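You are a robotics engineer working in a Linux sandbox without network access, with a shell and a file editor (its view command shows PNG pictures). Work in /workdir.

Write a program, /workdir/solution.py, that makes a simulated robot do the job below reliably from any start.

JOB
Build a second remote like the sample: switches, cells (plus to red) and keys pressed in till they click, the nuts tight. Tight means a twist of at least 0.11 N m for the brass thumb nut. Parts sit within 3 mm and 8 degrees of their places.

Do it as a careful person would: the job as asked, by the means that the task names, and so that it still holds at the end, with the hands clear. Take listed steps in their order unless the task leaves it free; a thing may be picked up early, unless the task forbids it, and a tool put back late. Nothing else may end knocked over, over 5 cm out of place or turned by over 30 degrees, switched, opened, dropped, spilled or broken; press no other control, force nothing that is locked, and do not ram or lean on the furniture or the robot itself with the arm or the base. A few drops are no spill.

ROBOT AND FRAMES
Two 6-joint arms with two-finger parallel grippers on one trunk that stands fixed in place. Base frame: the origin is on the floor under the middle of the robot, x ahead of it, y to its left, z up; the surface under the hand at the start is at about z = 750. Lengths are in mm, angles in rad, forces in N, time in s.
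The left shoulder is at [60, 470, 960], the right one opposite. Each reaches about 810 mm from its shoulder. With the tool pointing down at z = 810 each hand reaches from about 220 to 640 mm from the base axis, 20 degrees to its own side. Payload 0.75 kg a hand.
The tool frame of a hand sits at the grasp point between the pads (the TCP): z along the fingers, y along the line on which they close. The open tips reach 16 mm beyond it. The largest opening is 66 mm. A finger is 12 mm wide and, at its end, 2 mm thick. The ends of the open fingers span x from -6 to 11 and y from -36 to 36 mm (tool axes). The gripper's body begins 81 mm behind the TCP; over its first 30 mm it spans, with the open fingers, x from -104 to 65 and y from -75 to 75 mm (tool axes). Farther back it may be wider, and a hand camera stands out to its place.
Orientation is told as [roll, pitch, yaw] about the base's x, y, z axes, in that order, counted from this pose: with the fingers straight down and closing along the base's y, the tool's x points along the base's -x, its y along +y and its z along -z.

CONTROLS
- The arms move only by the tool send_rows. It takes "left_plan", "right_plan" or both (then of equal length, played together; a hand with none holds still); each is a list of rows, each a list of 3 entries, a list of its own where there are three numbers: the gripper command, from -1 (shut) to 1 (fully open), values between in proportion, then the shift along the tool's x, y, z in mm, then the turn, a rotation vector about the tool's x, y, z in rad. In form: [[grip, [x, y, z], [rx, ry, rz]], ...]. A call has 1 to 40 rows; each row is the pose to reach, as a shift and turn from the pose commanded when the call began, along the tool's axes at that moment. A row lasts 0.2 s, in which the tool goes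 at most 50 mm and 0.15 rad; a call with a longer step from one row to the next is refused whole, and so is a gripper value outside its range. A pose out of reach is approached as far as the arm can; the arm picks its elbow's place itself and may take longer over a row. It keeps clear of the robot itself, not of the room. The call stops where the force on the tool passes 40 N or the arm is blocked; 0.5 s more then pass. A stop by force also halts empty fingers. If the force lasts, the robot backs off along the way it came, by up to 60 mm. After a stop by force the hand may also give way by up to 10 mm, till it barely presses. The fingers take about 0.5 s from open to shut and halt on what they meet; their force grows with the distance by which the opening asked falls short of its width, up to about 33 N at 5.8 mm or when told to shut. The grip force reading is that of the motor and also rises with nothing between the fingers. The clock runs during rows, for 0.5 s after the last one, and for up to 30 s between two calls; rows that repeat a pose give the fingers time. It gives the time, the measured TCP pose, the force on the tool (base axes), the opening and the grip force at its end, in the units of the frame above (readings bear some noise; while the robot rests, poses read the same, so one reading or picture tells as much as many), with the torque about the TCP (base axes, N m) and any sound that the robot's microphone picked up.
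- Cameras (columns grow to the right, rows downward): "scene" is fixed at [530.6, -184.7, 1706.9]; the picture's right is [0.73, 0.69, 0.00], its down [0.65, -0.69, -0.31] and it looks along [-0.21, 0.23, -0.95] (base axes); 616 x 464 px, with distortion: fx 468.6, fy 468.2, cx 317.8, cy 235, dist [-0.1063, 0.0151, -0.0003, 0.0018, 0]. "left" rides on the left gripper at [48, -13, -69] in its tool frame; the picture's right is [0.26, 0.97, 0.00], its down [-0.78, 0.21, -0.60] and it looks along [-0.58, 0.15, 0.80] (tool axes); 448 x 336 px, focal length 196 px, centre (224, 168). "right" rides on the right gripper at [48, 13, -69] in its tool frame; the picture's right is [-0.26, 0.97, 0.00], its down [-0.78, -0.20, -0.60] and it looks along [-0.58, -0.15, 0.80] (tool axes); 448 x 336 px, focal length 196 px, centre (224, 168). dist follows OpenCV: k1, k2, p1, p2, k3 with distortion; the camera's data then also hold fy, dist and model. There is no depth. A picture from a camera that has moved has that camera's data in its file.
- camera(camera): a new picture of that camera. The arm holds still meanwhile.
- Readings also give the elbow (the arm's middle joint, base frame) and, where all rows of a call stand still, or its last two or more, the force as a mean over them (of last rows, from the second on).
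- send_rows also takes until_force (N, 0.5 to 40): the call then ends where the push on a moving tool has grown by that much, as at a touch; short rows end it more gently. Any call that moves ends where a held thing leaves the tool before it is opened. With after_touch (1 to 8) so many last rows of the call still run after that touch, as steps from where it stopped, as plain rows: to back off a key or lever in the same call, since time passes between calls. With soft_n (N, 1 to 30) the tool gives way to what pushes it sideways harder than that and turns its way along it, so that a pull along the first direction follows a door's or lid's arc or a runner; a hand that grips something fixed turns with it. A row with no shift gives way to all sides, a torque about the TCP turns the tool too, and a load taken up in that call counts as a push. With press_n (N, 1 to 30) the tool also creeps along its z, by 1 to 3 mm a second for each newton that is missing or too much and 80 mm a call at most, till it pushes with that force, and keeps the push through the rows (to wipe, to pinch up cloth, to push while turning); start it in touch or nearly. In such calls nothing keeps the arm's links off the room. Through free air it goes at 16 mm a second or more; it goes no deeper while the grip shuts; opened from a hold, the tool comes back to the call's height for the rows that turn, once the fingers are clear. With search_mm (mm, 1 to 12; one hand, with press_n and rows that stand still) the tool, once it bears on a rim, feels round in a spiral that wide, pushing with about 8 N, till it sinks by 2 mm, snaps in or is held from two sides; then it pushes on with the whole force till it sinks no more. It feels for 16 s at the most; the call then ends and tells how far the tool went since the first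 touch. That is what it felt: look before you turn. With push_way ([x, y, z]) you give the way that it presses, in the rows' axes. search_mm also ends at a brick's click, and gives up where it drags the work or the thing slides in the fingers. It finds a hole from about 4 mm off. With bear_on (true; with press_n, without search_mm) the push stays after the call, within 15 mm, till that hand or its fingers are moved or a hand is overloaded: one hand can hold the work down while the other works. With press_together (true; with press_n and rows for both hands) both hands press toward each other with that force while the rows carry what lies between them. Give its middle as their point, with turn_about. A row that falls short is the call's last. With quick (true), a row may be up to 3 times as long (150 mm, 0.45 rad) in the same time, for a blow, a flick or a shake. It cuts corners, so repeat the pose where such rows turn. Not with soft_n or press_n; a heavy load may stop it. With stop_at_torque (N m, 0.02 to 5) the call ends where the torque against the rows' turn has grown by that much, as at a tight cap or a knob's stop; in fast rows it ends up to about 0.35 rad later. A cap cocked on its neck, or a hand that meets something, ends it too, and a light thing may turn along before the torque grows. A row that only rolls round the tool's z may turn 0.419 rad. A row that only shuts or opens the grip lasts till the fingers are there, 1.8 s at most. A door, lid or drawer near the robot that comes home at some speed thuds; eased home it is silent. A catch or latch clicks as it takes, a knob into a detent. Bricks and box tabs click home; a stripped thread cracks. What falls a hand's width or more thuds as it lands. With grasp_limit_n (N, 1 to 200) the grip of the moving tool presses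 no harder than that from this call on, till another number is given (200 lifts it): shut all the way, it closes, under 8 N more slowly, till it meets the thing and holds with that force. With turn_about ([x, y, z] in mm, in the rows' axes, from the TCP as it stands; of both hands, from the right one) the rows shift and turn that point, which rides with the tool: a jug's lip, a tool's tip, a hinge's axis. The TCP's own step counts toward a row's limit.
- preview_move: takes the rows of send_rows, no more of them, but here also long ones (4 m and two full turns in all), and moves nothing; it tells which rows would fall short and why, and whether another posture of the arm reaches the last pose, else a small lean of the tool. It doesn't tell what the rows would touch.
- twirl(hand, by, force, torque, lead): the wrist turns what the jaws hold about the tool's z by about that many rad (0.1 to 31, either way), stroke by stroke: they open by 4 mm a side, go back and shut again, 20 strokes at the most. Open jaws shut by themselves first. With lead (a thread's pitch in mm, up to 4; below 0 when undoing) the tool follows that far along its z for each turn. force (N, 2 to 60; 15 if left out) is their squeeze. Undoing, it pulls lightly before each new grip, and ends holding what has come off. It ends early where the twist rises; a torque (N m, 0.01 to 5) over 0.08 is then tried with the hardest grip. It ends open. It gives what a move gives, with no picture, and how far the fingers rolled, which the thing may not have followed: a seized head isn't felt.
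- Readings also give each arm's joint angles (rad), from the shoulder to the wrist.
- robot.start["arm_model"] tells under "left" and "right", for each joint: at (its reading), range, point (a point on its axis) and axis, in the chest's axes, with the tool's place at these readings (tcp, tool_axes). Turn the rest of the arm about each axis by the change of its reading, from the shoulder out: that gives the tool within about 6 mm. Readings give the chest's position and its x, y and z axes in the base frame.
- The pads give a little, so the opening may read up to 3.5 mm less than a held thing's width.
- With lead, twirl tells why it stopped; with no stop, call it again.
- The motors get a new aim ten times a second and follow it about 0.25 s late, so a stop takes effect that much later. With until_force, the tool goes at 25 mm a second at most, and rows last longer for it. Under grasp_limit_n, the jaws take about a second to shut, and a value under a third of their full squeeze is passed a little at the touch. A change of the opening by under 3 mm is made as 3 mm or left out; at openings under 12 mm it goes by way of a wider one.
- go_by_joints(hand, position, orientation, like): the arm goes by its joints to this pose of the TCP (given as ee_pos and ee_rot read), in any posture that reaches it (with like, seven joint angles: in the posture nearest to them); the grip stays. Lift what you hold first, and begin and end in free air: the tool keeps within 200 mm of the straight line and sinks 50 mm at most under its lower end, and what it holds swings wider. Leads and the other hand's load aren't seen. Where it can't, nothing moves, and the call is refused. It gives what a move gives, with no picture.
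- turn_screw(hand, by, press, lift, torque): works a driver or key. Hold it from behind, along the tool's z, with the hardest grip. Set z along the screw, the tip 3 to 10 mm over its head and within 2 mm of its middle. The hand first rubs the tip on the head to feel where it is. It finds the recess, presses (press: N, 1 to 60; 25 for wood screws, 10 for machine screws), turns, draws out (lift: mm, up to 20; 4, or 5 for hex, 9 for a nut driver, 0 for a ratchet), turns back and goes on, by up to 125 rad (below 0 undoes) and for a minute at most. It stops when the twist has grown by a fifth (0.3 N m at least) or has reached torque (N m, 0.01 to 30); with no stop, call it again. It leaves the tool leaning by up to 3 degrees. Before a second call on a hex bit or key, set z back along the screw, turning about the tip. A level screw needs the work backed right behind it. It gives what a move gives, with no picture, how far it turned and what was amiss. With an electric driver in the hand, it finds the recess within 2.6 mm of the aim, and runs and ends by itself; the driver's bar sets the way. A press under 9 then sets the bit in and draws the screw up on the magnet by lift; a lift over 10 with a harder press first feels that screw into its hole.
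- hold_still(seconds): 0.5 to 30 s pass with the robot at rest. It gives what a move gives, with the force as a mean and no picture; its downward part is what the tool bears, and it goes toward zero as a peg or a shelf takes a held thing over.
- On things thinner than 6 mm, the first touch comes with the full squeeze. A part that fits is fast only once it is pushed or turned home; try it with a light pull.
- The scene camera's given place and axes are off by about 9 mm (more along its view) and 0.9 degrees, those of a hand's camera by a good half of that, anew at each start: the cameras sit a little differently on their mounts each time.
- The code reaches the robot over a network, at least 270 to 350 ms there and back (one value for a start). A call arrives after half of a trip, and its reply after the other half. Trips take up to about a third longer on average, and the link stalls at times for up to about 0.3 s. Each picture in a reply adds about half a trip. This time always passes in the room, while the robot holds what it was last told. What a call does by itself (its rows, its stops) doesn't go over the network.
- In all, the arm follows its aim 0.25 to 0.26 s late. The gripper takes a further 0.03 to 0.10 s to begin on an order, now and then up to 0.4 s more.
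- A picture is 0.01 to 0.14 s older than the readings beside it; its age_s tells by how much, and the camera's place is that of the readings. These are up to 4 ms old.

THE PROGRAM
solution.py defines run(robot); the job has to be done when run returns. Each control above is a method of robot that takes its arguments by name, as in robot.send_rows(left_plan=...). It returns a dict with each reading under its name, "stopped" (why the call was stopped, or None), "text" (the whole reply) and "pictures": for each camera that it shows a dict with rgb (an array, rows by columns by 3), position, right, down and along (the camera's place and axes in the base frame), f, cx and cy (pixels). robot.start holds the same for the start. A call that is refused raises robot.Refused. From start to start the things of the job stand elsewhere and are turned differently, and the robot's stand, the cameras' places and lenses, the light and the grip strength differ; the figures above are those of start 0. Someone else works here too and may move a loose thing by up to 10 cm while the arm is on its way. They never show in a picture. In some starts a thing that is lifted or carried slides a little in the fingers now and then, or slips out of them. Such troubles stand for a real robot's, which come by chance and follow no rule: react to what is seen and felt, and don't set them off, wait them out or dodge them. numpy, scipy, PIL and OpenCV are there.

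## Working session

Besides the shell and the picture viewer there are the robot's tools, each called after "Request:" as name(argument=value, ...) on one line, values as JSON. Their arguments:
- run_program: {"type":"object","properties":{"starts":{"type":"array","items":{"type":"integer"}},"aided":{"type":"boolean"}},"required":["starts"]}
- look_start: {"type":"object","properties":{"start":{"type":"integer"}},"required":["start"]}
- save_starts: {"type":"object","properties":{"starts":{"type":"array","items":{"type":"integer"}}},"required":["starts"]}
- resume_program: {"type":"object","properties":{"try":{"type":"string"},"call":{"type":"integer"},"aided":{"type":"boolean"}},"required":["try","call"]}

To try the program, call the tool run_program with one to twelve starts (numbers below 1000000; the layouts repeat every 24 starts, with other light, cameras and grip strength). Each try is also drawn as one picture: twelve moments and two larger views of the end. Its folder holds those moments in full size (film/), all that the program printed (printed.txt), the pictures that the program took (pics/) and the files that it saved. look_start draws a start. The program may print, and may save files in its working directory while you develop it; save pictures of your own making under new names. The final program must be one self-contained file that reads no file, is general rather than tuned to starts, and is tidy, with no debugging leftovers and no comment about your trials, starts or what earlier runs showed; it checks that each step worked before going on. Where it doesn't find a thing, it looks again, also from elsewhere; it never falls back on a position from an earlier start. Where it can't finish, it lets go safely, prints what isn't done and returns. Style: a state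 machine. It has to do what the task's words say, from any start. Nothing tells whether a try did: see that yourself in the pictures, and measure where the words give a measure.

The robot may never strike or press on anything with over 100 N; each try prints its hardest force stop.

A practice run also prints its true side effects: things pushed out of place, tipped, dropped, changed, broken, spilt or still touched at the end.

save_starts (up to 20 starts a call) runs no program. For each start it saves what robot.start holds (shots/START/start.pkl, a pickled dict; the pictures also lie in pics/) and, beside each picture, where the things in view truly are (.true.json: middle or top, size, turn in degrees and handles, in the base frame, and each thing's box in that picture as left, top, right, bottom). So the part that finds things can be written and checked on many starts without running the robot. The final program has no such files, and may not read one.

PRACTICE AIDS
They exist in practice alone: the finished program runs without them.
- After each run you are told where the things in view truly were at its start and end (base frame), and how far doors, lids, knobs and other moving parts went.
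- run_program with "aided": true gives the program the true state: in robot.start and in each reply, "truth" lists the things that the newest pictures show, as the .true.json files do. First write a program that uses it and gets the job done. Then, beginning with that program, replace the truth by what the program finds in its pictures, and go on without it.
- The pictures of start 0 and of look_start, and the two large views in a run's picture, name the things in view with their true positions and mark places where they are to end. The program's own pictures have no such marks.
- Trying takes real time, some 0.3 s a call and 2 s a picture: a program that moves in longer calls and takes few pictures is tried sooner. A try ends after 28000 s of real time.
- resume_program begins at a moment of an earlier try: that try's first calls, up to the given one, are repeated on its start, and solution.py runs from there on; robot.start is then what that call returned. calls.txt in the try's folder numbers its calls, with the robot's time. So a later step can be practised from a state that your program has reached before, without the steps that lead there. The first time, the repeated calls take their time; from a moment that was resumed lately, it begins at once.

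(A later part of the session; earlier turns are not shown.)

```bash
cd /workdir; wc -l src/*.py exp/*.py
```

```text
    92 src/10_base.py
   244 src/20_arm.py
   197 src/30_view.py
   165 src/40_board.py
   267 src/50_parts.py
   210 src/60_hand.py
   139 src/70_plan.py
   239 src/75_bench.py
   297 src/80_job.py
     1 exp/cfg.py
    62 exp/drive.py
    24 exp/e1.py
    35 exp/e2.py
    70 exp/e3.py
    26 exp/e3m.py
    12 exp/e4.py
    34 exp/e5m.py
    19 exp/e6m.py
    16 exp/e7m.py
    35 exp/spy.py
  2184 total
```

```bash
cd /workdir; cat src/10_base.py src/20_arm.py
```

```text
"""Builds a second remote like the sample.

Lengths are in mm, angles in rad and forces in N. Poses are 4 x 4 matrices in the frame of the
project board: the origin is the middle of its top, y runs along it and z points up. A step is a
small change of a pose: a shift, then a turn about the pose's own origin, both in board axes.
"""
import itertools
from collections import Counter

import cv2
import numpy as np
from scipy.linalg import block_diag
from scipy.spatial import ConvexHull
from scipy.spatial.transform import Rotation


# ---------------------------------------------------------------------------- geometry

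X, Y, Z = np.eye(3)


class Setback(Exception):
    """A step did not work."""


def unit(vector):
    return vector / (np.linalg.norm(vector, axis=-1, keepdims=True) + 1e-12)


def spin(vector):
    """The rotation matrices of rotation vectors."""
    vector = np.array(vector, float)
    return Rotation.from_rotvec(vector.reshape(-1, 3)).as_matrix().reshape(vector.shape + (3,))


def spin_of(axes):
    return Rotation.from_matrix(axes).as_rotvec()


def frame(position=(0, 0, 0), axes=np.eye(3)):
    position, axes = np.asarray(position, float), np.asarray(axes, float)
    pose = np.zeros(np.broadcast_shapes(position.shape[:-1], axes.shape[:-2]) + (4, 4))
    pose[..., :3, :3], pose[..., :3, 3], pose[..., 3, 3] = axes, position, 1
    return pose


def inverse(pose):
    axes = np.swapaxes(pose[..., :3, :3], -1, -2)
    return frame(-(axes @ pose[..., :3, 3:])[..., 0], axes)


def carry(pose, points):
    """Points given in the pose's own frame, seen from outside."""
    return np.asarray(points, float) @ np.swapaxes(pose[..., :3, :3], -1, -2) + pose[..., None, :3, 3]


def shifted(pose, shift):
    return frame(pose[..., :3, 3] + shift, pose[..., :3, :3])


def stepped(pose, step):
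    return frame(pose[:3, 3] + step[:3], spin(step[3:]) @ pose[:3, :3])


def step_between(start, end):
    return np.r_[end[:3, 3] - start[:3, 3], spin_of(end[:3, :3] @ start[:3, :3].T)]


def spread(shift, turn):
    """The covariance of a step with these standard deviations."""
    return np.diag(np.r_[np.ones(3) * shift, np.ones(3) * turn] ** 2)


def box(x, y, z):
    return np.array(list(itertools.product(x, y, z)), float)


def drum(radius, low, high, sides=20):
    """The corners of a round piece about the z axis."""
    angles = np.arange(sides) * 2 * np.pi / sides
    return np.array([(radius * np.cos(a), radius * np.sin(a), z) for z in (low, high) for a in angles])


def robust_solve(slopes, offsets, weights, prior, prior_step, scales):
    """The step that best explains the offsets (px), ignoring strays, and its covariance."""
    known = np.linalg.inv(prior)
    step = np.zeros(len(prior))
    for scale in scales:
        trust = weights / (1 + ((offsets - slopes @ step) / scale) ** 2) ** 2 / np.maximum(scale, .6) ** 2
        covariance = np.linalg.inv(slopes.T @ (slopes * trust[:, None]) + known)
        step = covariance @ (slopes.T @ (trust * offsets) + known @ prior_step)
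    return step, covariance


# ---------------------------------------------------------------------------- the arms

POINT_DOWN = np.diag([-1., 1., -1.])
JOINT_LOW = np.array([-1.6, -1.2, .45, -2.0, .35, -2.9])
JOINT_HIGH = np.array([2.0, 1.17, 2.9, 2.0, 2.1, 2.9])
UPPER_ARM, FOREARM, HAND = np.array([59.55, 0, 300]), 300., 200.
TIP = np.array([4.8, 0, 16])                    # middle of the finger tips, in the tool frame
WIDEST = 66.
STIFFNESS = np.array([43, 265, 227, 100, 100, 30]) * 1000.     # of the joints, in N mm per rad


def shoulder(side):
    return np.array([60., 470. * side, 960.])


def chain(side, joints):
    """The joints' points and axes and the tool's pose, in the base frame."""
    turns = spin(np.array([-side * Z, Y, Y, -side * Z, Y, -side * Z]) * joints[:, None])
    links = list(itertools.accumulate(turns, np.matmul))
    elbow = shoulder(side) + links[1] @ UPPER_ARM
    wrist = elbow + FOREARM * links[2][:, 2]
    points = np.array([shoulder(side)] * 2 + [elbow] + [wrist] * 3)
    axes = np.array([-side * Z, links[1][:, 1], links[2][:, 1],
                     -side * links[3][:, 2], links[4][:, 1], -side * links[5][:, 2]])
    return points, axes, frame(wrist + HAND * links[5][:, 2], links[5])


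def jacobian(side, joints):
    points, axes, tool = chain(side, joints)
    return np.vstack([np.cross(axes, tool[:3, 3] - points).T, axes.T])


def joints_at(side, tool):
    """The joint angles for tool poses in the base frame; a stretched elbow where out of reach."""
    wrist = tool[..., :3, 3] - HAND * tool[..., :3, 2] - shoulder(side)
    upper, crook = np.linalg.norm(UPPER_ARM), np.arctan2(UPPER_ARM[0], UPPER_ARM[2])
    bend = np.arccos(np.clip(((wrist ** 2).sum(-1) - upper ** 2 - FOREARM ** 2) / (2 * upper * FOREARM), -1, 1))
    heading = np.arctan2(wrist[..., 1], wrist[..., 0])
    lean = (np.arctan2(np.hypot(wrist[..., 0], wrist[..., 1]), wrist[..., 2]) - crook
            - np.arctan2(FOREARM * np.sin(bend), upper + FOREARM * np.cos(bend)))
    rest = spin(-(lean + bend + crook)[..., None] * Y) @ spin(-heading[..., None] * Z) @ tool[..., :3, :3]
    return np.stack([-side * heading, lean, bend + crook,
                     -side * np.arctan2(rest[..., 1, 2], rest[..., 0, 2]),
                     np.arccos(np.clip(rest[..., 2, 2], -1, 1)),
                     -side * np.arctan2(rest[..., 2, 1], -rest[..., 2, 0])], -1)


def friction_band(side, joints):
    """Where each joint rests from its command: the middle and half the width of that band."""
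    lever = -jacobian(side, joints)[2] / 500
    middle = np.array([0, 26.2 * lever[1], 6.2, 15.9 * lever[3], 13.5 * lever[4], -1])
    half = np.array([3., 6.5 + 14.5 * lever[1], 7.5, 2., 4., 2.5])
    return middle / 1000, half / 1000


class Calibration:
    """A Kalman filter for where the tool truly is on the board, given the joints as read.

    Its state: the board's place and turn in the base frame (4), each joint's offset, sag and
    gain (18), and a remainder that holds only near the posture of the last picture (6).
    """
    REMAINDER = spread(.7, .003)

    def __init__(self, side, board, doubt):
        self.side = side
        self.state = np.r_[board, np.zeros(24)]
        joint_doubt = np.r_[[.02] * 3, [.05] * 3, [.01] * 6, [.005] * 6]
        self.covariance = np.diag(np.r_[doubt, joint_doubt, np.sqrt(np.diag(self.REMAINDER))] ** 2)
        self.posture = np.full(6, 9.)

    @property
    def board(self):
        return frame(self.state[:3], spin(self.state[3] * Z))

    def terms(self, joints):
        points, axes, tool = chain(self.side, joints)
        lever = np.cross(axes, points - tool[:3, 3] + 110 * tool[:3, 2])[:, 2] / 300
        return np.hstack([np.eye(6), np.diag(lever), np.diag(joints - [.7, 0, 1.7, 0, 1.2, 0])])

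    def nearness(self, joints):
        return np.exp(-((joints - self.posture) ** 2).sum() / .3)

    def tool(self, joints):
        true_joints = joints + self.terms(joints) @ self.state[4:22]
        pose = inverse(self.board) @ chain(self.side, true_joints)[2]
        return stepped(pose, self.nearness(joints) * self.state[22:])

    def rough_joints(self, tool):
        return joints_at(self.side, self.board @ tool) - self.state[4:10]

    def joints(self, tool):
        aim = joints = self.rough_joints(tool)
        for _ in range(3):
            miss = aim - self.rough_joints(self.tool(joints))
            joints = joints + (miss + np.pi) % (2 * np.pi) - np.pi
        return joints

    def expect(self, joints):
        """The tool's pose and its covariance, before a picture is taken."""
        near = self.nearness(joints)
        fade = np.r_[np.ones(22), np.full(6, near)]
        self.state *= fade
        self.covariance *= np.outer(fade, fade)
        self.covariance[22:, 22:] += (1 - near ** 2) * self.REMAINDER + spread(.2, .001)
        self.posture = joints
        tool = self.tool(joints)
        to_board = np.kron(np.eye(2), self.board[:3, :3].T)
        self.slopes = np.c_[-to_board[:, :3], -np.r_[np.cross(Z, tool[:3, 3]), Z],
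                            to_board @ jacobian(self.side, joints) @ self.terms(joints), np.eye(6)]
        return tool, self.slopes @ self.covariance @ self.slopes.T

    def learn(self, step, covariance):
        """Takes in what the picture made of the expected pose."""
        expected = self.slopes @ self.covariance @ self.slopes.T
        gain = self.covariance @ self.slopes.T @ np.linalg.inv(expected)
        self.state += gain @ step
        self.covariance -= gain @ (expected - covariance) @ gain.T


class Arm:
    """Moves one arm, allowing for the sag and the friction of its joints."""

    def __init__(self, robot, name):
        self.robot, self.name = robot, name
        self.side = 1 if name == "left" else -1
        self.calibration = None
        self.grip = WIDEST
        self.heard = ""
        self.take_in(robot.start)
        self.reset_command()
        along = unit(np.array([-.577, .153 * self.side, .802]))
        down = unit(np.cross(along, [.258 * self.side, .966, 0]))
        self.mount = frame([47.8, -12.7 * self.side, -69.6], np.c_[np.cross(down, along), down, along])

    def take_in(self, reply):
        self.reply = reply
        self.heard += str(reply.get("heard", ""))
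        axes = Rotation.from_euler("xyz", reply[self.name + "_ee_rot"]).as_matrix() @ POINT_DOWN
        self.joints = joints_at(self.side, frame(reply[self.name + "_ee_pos"], axes))
        self.opening = reply[self.name + "_grip_width"]
        self.force = np.array(reply.get(self.name + "_mean force", reply[self.name + "_ft_force"]))

    @property
    def tool(self):
        return self.calibration.tool(self.joints)

    def send(self, commands, grips=None, **options):
        """Plays joint commands, one a row, with more rows put in where a step is too long."""
        poses, openings = [], []
        for joints, grip in zip(commands, np.broadcast_to(self.grip if grips is None else grips, len(commands))):
            last = poses[-1] if poses else self.command
            step = step_between(last, chain(self.side, joints)[2])
            count = 1 + int(max(np.linalg.norm(step[:3]) / 49, np.linalg.norm(step[3:]) / .148))
            poses += [stepped(last, step * (k + 1) / count) for k in range(count)]
            openings += [grip] * count
        for first in range(0, len(poses), 40):
            relative = inverse(self.command) @ np.array(poses[first:first + 40])
            rows = [[float(2 * grip / WIDEST - 1), pose[:3, 3].tolist(), spin_of(pose[:3, :3]).tolist()]
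                    for pose, grip in zip(relative, openings[first:])]
            self.take_in(self.robot.send_rows(**{self.name + "_plan": rows}, **options))
            self.command, self.grip = poses[first + len(rows) - 1], openings[first + len(rows) - 1]
            if self.reply["stopped"]:
                self.reset_command()
                if "now the measured one" in self.reply["stopped"]:
                    self.command = chain(self.side, self.joints)[2]
                raise Setback(f"the {self.name} arm was {self.reply['stopped']}")
            if "out of reach" in self.reply["text"]:
                self.reset_command()

    def reset_command(self, share=1.):
        """Shifts the pose believed to be commanded toward the one that the joints' rest points to."""
        resting = chain(self.side, self.joints - friction_band(self.side, self.joints)[0])[2]
        self.command = resting if share == 1 else stepped(self.command, share * step_between(self.command, resting))
        self.trust = 1 if share == 1 else self.trust + 1

    def follow(self, path, grip=None):
        """Draws the joints along a path through free air."""
        self.send(self.leading(path), grip)
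        self.reset_command(max(1 / (self.trust + .5), .25))

    def leading(self, path):
        """The commands that draw the joints along a path and then leave them at rest there."""
        commands, lead = [], np.zeros(6)
        for before, joints in zip([self.joints] + list(path), path):
            middle, half = friction_band(self.side, joints)
            lead = np.clip(lead + (joints - before) / .0015, -1, 1)
            commands.append(joints - middle + lead * half)
        return commands + [commands[-1]] * 2 + [path[-1] - middle]

    def line(self, start, goal, pace):
        step = step_between(start, goal)
        count = 1 + int(max(np.linalg.norm(step[:3]) / pace, np.linalg.norm(step[3:]) / .1))
        return [self.calibration.joints(stepped(start, step * (k + 1) / count)) for k in range(count)]

    def move(self, goal, pace=10., grip=None):
        """Goes straight to a pose, pace mm a row."""
        self.follow(self.line(self.tool, goal, pace), grip)

    def miss(self, goal):
        """How far the finger tips are from where they would be at the goal."""
        return carry(goal, [TIP])[0] - carry(self.tool, [TIP])[0]

    def settle(self, goal, tolerance=(.5, .5, 1.), tries=4):
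        for _ in range(tries):
            if (np.abs(self.miss(goal)) < tolerance).all():
                break
            self.move(goal)

    def set_grip(self, opening, rows=1, **options):
        self.send([joints_at(self.side, self.command)] * rows, opening, **options)

    def lower(self, goal, pace=2.):
        """Goes straight to a pose; what is in the way is pressed lightly, as the joints are soft."""
        self.send(self.leading(self.line(self.tool, goal, pace))[:-1])

    def tip_slopes(self):
        """The finger tips' step for a turn of each joint."""
        slopes = np.kron(np.eye(2), self.calibration.board[:3, :3].T) @ jacobian(self.side, self.joints)
        slopes[:3] += np.cross(slopes[3:].T, self.tool[:3, :3] @ TIP).T
        return slopes

    def pressing(self, force):
        """The command with which the tips press straight down where they are."""
        middle, half = friction_band(self.side, self.joints)
        levers = -self.tip_slopes()[2]
        return self.joints - middle + levers * force / STIFFNESS + .7 * half * np.clip(levers * force / 300, -1, 1)

    def press(self, force):
        self.send([self.pressing(force)] * 2)

    def relax(self):
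        """Takes all push off the joints."""
        self.send([self.pressing(0)])

    def wiggle(self, radius, turn, force):
        """Presses lightly while the wrist takes the tips round a spiral, and rocks them."""
        shares = np.linspace(0, 1, 20)
        steps = np.c_[radius * np.sqrt(shares) * np.cos(17 * shares),
                      radius * np.sqrt(shares) * np.sin(17 * shares), turn * np.sin(26 * shares)]
        turns = np.linalg.solve(self.tip_slopes()[[0, 1, 5], 3:], steps.T).T
        turns += np.sign(np.gradient(turns, axis=0)) * friction_band(self.side, self.joints)[1][3:]
        self.send(self.pressing(force) + np.pad(turns, ((0, 1), (3, 0))))
```

```bash
cd /workdir; cat src/80_job.py; cat exp/drive.py exp/cfg.py
```

```text
# ---------------------------------------------------------------------------- the job

class Fit:
    """How parts of one shape go into the case; the heights count from their seats."""

    def __init__(self, entry, release=0., clicks=True, play=1.):
        self.entry = entry                      # where the part first meets the case
        self.release = release                  # where the fingers have to let go of it
        self.clicks, self.play = clicks, play


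FITS = {SWITCH: Fit(5.9), CELL: Fit(12., 3.), PLATE: Fit(16., clicks=False, play=2.), KEY: Fit(5.),
        NUT: Fit(11., 11., clicks=False)}
KINDS = ([(SWITCH, "black")] * 8 + [(CELL, "orange")] * 2 + [(PLATE, "pale green")]
         + [(KEY, colour) for colour in KEY_COLOURS] + [(NUT, "brass")] * 2)


class Job:
    """A state machine: each state is a method that returns the next state."""

    def __init__(self, robot):
        self.robot, self.bench = robot, Bench()
        self.chance = np.random.default_rng(0)
        self.hands, self.hand = [], None
        self.todo = None                        # the seats yet to be filled, in order: (shape, colour, seat)
        self.spots = BENCH_SPOTS                # what the next survey has to show
        self.part = self.plan = self.held = self.seat = None
        self.views = []
        self.setbacks = self.surveys = 0

    # ------------------------------------------------------------------------ shared steps

    def use(self, hand):
        """Makes this the hand at work, with the other one out of its way."""
        if self.hand not in (None, hand):
            self.hand.park(self.bench.relief())
        self.hand = hand
        return hand

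    def look(self):
        return self.hand.look(self.bench.case)

    def open_seats(self):
        return [seat for shape, colour, seat in self.todo if (shape, colour) == (self.part.shape, self.part.colour)]

    def make_plan(self):
        seats = self.bench.case.pose @ np.array(self.open_seats())
        self.plan = plan_move(self.part.shape, self.part.pose, shifted(seats, FITS[self.part.shape].release * Z),
                              self.hands, self.bench.relief(self.part))

    def lose_part(self, place):
        """Forgets where the part was, and has the next survey look round this place."""
        self.bench.parts.remove(self.part)
        self.part = None
        self.spots = BENCH_SPOTS[np.linalg.norm(BENCH_SPOTS[:, :2] - place[:2], axis=1) < 125]

    def hold(self, held):
        self.held = held
        self.hand.load = carry(held, np.vstack([self.part.shape.corners, self.part.shape.points]))

    def regard(self, view):
        """Finds how the part lies in the fingers now."""
        part, tool = self.part, self.hand.tool
        if self.hand.opening < self.plan.width - 4:
            raise Setback(f"the {part.shape.name} has slipped out")
        self.hold(fit_held(part.shape, part.layer, view, tool, self.held))
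        part.pose = tool @ self.held

    def let_go(self, play):
        """Opens the fingers and takes them straight up."""
        hand = self.hand
        hand.relax()
        hand.set_grip(min(self.plan.width + play, WIDEST), 2)
        hand.load = np.zeros((0, 3))
        self.held = None
        hand.move(shifted(hand.tool, 24 * Z), 5)

    def over_seat(self, height):
        """The tool pose that holds the part this high over its seat."""
        return shifted(self.bench.case.pose @ self.seat @ inverse(self.held), height * Z)

    def height(self):
        """How high the part in the fingers is over its seat."""
        return (self.hand.tool @ self.held)[2, 3] - self.seat[2, 3]

    def press_till_click(self, forces):
        hand = self.hand
        for force in forces:
            if "snap" not in hand.heard and hand.force[2] < 31:
                hand.press(force)
        self.bench.case.unsettle(2)
        return "snap" in hand.heard

    # ------------------------------------------------------------------------ the states

    def set_up(self):
        board = locate_board(self.robot.start["pictures"]["scene"])
        self.hands = [Hand(self.robot, name, board) for name in ("left", "right")]
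        self.hand = self.hands[1]
        for hand in self.hands:
            self.use(hand).calibrate(self.bench.relief())
        return self.survey

    def survey(self):
        """Takes pictures of the spots in question and finds the things in them."""
        spots, self.spots, views = self.spots, BENCH_SPOTS, []
        self.surveys += 1
        relief = self.bench.relief()
        plans = survey_plan(self.hands, spots, 3, 185, self.chance)
        for hand in sorted(self.hands, key=lambda hand: hand is not self.hand):
            tools = list(plans[hand])
            while tools:
                self.use(hand).travel(tools.pop(hand.effort(np.array(tools)).argmin()), relief, WIDEST)
                views.append(hand.look())
        self.bench.take_stock(views, [(shape, colour) for shape, colour, _ in self.todo] if self.todo else KINDS)
        if self.todo is None:
            kinds = KINDS[:11] + [(KEY, colour) for colour in self.bench.order] + KINDS[15:]
            seats = SWITCH_SEATS + CELL_SEATS + [PLATE_SEAT] + KEY_SEATS + NUT_SEATS
            self.todo = [(*kind, seat) for kind, seat in zip(kinds, seats)]
        return self.choose

    def choose(self):
        """Picks the next part: switches, cells, the plate, keys, nuts."""
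        self.part, self.views = None, []
        if not self.todo:
            return self.finish
        kinds = [(shape, colour) for shape, colour, _ in self.todo if shape is self.todo[0][0]]
        loose = [part for part in self.bench.parts if part.seat is None and (part.shape, part.colour) in kinds]
        if not loose:
            raise Setback(f"no loose {kinds[0][0].name} is in sight")
        self.part = min(loose, key=lambda part: (part.setbacks, np.linalg.norm(part.place - self.bench.case.pose[:3, 3])))
        self.make_plan()
        self.use(self.plan.hand)
        return self.inspect

    def inspect(self):
        """Looks at the part from near by, to find just how it lies."""
        part, hand, self.views = self.part, self.hand, []
        relief = self.bench.relief()
        for _ in range(4):
            tool = hand.vantage(part.place, relief, self.views, max(125, 2 * part.shape.radius))
            hand.travel(tool, relief, WIDEST)
            self.views.append(self.look())
            if len(self.views) > 1:
                found, score = self.bench.match(part.shape, part.colour, self.views, part.place, 6.)
                if score > .55:
                    part.pose = plus_first(self.views, found.pose, part.pose) if part.shape is CELL else found.pose
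                    self.make_plan()
                    return self.take
        print(f"The {part.colour} {part.shape.name} is not where it was; looking round.")
        self.lose_part(part.place)
        return self.survey

    def take(self):
        part, plan = self.part, self.plan
        hand = self.use(plan.hand)
        tool = part.pose @ plan.grip
        up = unit(Z - tool[2, 1] * tool[:3, 1])
        hand.travel(shifted(tool, 20 * up), self.bench.relief(), min(plan.width + plan.play, WIDEST))
        view = self.look()
        part.pose = polish(part.shape, part.layer, self.views + [view, view], part.pose, spread(.7, .02))
        if colour_share([view], carry(part.pose, part.shape.corners * .4), part.colour) < .4:
            raise Setback(f"the {part.shape.name} is no longer under the fingers")
        tool = part.pose @ plan.grip
        hand.move(shifted(tool, 7 * up), 7)
        hand.settle(shifted(tool, 7 * up), (.8, .8, 2), 2)
        hand.move(tool, 3)
        hand.settle(tool, (1., 1., 1.), 2)
        if np.abs(hand.miss(tool)).max() > 2.5:
            raise Setback(f"the fingers do not get down round the {part.shape.name}")
        hand.set_grip(0, 3)
        if not plan.width - 4 < hand.opening < plan.width + 2:
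            hand.set_grip(min(plan.width + plan.play, WIDEST), 2)
            raise Setback(f"the fingers missed the {part.shape.name}")
        self.hold(squeezed(inverse(hand.tool) @ part.pose, inverse(plan.grip)))
        hand.move(shifted(hand.tool, 22 * up), 6)
        if plan.seat is None:
            return self.put_down
        self.seat = shifted(inverse(self.bench.case.pose) @ plan.goal, -FITS[part.shape].release * Z)
        self.seat = self.open_seats()[plan.seat] @ nearest_like(part.shape, inverse(self.open_seats()[plan.seat]) @ self.seat)
        return self.align

    def put_down(self):
        """Puts the part on a free spot of the board, to take it anew."""
        part, plan, hand = self.part, self.plan, self.hand
        hand.travel(shifted(plan.goal @ inverse(self.held), 15 * Z), self.bench.relief(part))
        view = self.look()
        self.regard(view)
        goal = dropped(part.shape, plan.goal) @ inverse(self.held)
        hand.move(shifted(goal, 4 * Z), 6)
        hand.lower(shifted(goal, -.3 * Z))
        part.pose = laid_flat(part.shape, hand.tool @ self.held)
        self.let_go(plan.play)
        return self.inspect

    def set_aside(self):
        opening = min(self.plan.width + self.plan.play, WIDEST)
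        self.plan.goal = plan_rest(self.part.shape, self.held, self.hand, opening, self.bench.relief(self.part))
        return self.put_down

    def align(self):
        """Brings the part just over its seat, by what the camera shows of both."""
        hand, fit = self.hand, FITS[self.part.shape]
        relief = self.bench.relief(self.part)
        hand.travel(self.over_seat(fit.entry + 11), relief)
        for _ in range(2):
            view = self.look()
            self.regard(view)
            if view.case_marks < 40:
                raise Setback("the case is not where it was")
            seated = self.over_seat(fit.release)
            if not hand.reaches(seated) or relief.room(seated, self.plan.width + 2, 0) < -2 or seated[2, 2] > -.9:
                raise Setback(f"the {self.part.shape.name} has slid too far in the fingers")
            hand.move(self.over_seat(fit.entry + 2.5), 3)
        hand.settle(self.over_seat(fit.entry + 2.5), (.45, .45, 1.5), 4)
        return self.screw_on if self.part.shape is NUT else self.insert

    def insert(self):
        """Lowers the part, feeling round for the way in if it stands on the rim."""
        hand, fit = self.hand, FITS[self.part.shape]
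        hand.heard = ""
        hand.lower(self.over_seat(fit.entry - 3))
        self.bench.case.unsettle(2)
        for radius in (.9, 1.8, None):
            if self.height() < fit.entry - 1.4:
                break
            if radius is None:
                raise Setback(f"the {self.part.shape.name} does not go in")
            hand.wiggle(radius * fit.play, radius / self.part.shape.radius / 2, 2.5)
        hand.lower(shifted(hand.tool, (fit.release - self.height()) * Z))
        return self.press

    def press(self):
        """Presses the part home in the fingers, if they have room for that."""
        fit = FITS[self.part.shape]
        clicked = fit.clicks and not fit.release and self.press_till_click((8, 13, 18, 22))
        self.part.pose = self.hand.tool @ self.held
        self.let_go(TIGHT_PLAY)
        return self.check if clicked or not fit.clicks else self.poke

    def poke(self):
        """Presses the part home with the finger tips."""
        hand, part = self.hand, self.part
        self.look()
        seat = self.bench.case.pose @ self.seat
        top = carry(seat, part.shape.corners[np.abs(part.shape.corners[:, 0]) < (9 if part.shape is KEY else 99)])[:, 2].max()
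        axes = tool_axes(np.arctan2(seat[1, 0], seat[0, 0]) + np.array([.5, -.5]) * np.pi, np.zeros(2))
        tools = frame(np.r_[seat[:2, 3], top] - axes @ TIP, axes)
        tool = tools[(hand.effort(tools) + hand.strain(tools)).argmin()]
        hand.travel(shifted(tool, 14 * Z), self.bench.relief(), 13)
        self.look()
        hand.move(shifted(tool, 5 * Z), 4)
        hand.settle(shifted(tool, 5 * Z), (.7, .7, 2), 2)
        hand.lower(tool)
        self.press_till_click((8, 14, 20, 25, 29))
        hand.relax()
        hand.move(shifted(hand.tool, 24 * Z), 5)
        return self.check

    def check(self):
        """Makes sure that the part sits in its seat."""
        hand, part, views = self.hand, self.part, []
        relief = self.bench.relief()
        for _ in range(2):
            hand.travel(hand.vantage(part.place, relief, views, max(125, 2 * part.shape.radius)), relief, WIDEST)
            views.append(self.look())
        seat = self.bench.case.pose @ self.seat
        part.pose = polish(part.shape, part.layer, views, seat, spread(2, .05), (4, 3, 2))
        off = step_between(seat, part.pose)
        print("check", part.shape.name, hand.heard, off.round(2), round(part.likeness(views), 2), self.bench.case.pose[:2, 3].round(1))
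        part.seat = self.seat
        self.todo.pop(next(k for k, (shape, _, seat) in enumerate(self.todo)
                           if shape is part.shape and np.linalg.norm(seat[:3, 3] - self.seat[:3, 3]) < 1))
        return self.choose

    def screw_on(self):
        return None

    def recover(self):
        """Takes the hand up and goes on from what is left."""
        hand = self.hand
        self.setbacks += 1
        if self.part:
            self.part.setbacks += 1
        hand.relax()
        hand.move(shifted(hand.tool, 20 * Z), 5)
        if self.held is not None and hand.opening > self.plan.width - 4:
            return self.set_aside
        if self.held is not None:
            hand.load, self.held = np.zeros((0, 3)), None
            self.lose_part(hand.tool[:3, 3])
        return self.choose if self.part else self.survey

    def finish(self):
        self.hand.park(self.bench.relief())
import pickle, traceback, time, io, copy
np.set_printoptions(precision=2, suppress=True, linewidth=200)
class Spy:
    """Logs every call."""
    def __init__(s, robot):
        s._r = robot; s.start = robot.start; s.Refused = robot.Refused; s.log = [('start', {}, robot.start)]; s.n = 0
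    def __getattr__(s, name):
        f = getattr(s._r, name)
        def g(**kw):
            r = f(**kw); s.n += 1; q = dict(r)
            if q.get('pictures'): q['pictures'] = {k: dict(p, rgb=cv2.imencode('.png', p['rgb'], [cv2.IMWRITE_PNG_COMPRESSION, 1])[1]) for k, p in q['pictures'].items()}
            s.log.append((name, kw, q)); return r
        return g
    def note(s, tag, data): s.log.append(('note', tag, data))
CONST = {'SWITCH': SWITCH, 'KEY': KEY, 'NUT': NUT, 'CELL': CELL, 'PLATE': PLATE}
def freeze(job):
    class P(pickle.Pickler):
        def persistent_id(s, o):
            if isinstance(o, Spy): return 'robot'
            if isinstance(o, Shape): return o.name.upper()
            if isinstance(o, type) and o.__name__ in globals() and o.__module__ == Job.__module__: return 'class ' + o.__name__
    views, job.views = job.views, []
    f = io.BytesIO(); P(f).dump(job); job.views = views; return f.getvalue()
def thaw(data, robot, names=None):
    names = names or globals()
    class U(pickle.Unpickler):
        def persistent_load(s, k): return robot if k == 'robot' else names[k.split()[-1]]
    return U(io.BytesIO(data)).load()
def watch(robot):
    place = Hand.place
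    def logged(h, shot, case=None, *a):
        before = h.calibration.tool(shot[1]); cb = case and case.pose
        v = place(h, shot, case, *a); job = robot.job; p = job.part
        idx = max(i for i, e in enumerate(robot.log) if e[0] == 'camera' and h.name in e[2]['pictures'] and np.allclose(e[2]['pictures'][h.name]['position'], shot[0]['position']))
        robot.note('look', dict(tag=robot.state, hand=h.name, idx=idx, opening=shot[2], pose=v.pose, mount=h.mount, case=case and case.pose, cb=cb, marks=(v.board_marks, v.case_marks), step=step_between(before, h.calibration.tool(shot[1])), part=p and (p.shape.name, p.layer, p.pose), held=job.held, n=robot.n))
        return v
    Hand.place = logged
def run(robot):
    spy = Spy(robot); watch(spy)
    try:
        if RESUME:
            name, call = RESUME
            if callable(name): name = name(robot)
            st = [c for c in pickle.load(open(f'/workdir/runs/{name}/states.pkl', 'rb')) if c[0] <= call][-1]
            assert st[0] == call, st[:2]
            job = thaw(st[2], spy); state = getattr(job, st[1]); spy.n = call
        else:
            job = Job(spy); state = job.set_up
        spy.job = job; states = []
        state = globals().get('patch', lambda j, s: s)(job, state)
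        while state:
            spy.state = state.__name__
            states.append((spy.n, state.__name__, freeze(job))); spy.note('state', (spy.n, state.__name__))
            if STOP(job, state.__name__, len(states)): break
            try: state = state()
            except Setback as trouble:
                print(f'[{spy.n}] {spy.state}: {trouble}'[:200]); spy.note('setback', str(trouble)); state = job.recover
    except Exception: print(traceback.format_exc()[-1200:])
    finally:
        pickle.dump(spy.log, open('log.pkl', 'wb')); pickle.dump(states, open('states.pkl', 'wb'))
RESUME = None
def STOP(job, state, n): return job.setbacks > 5
def STOP(job, state, n): return job.setbacks > 3 or (job.todo and len(job.todo) < 15)
```

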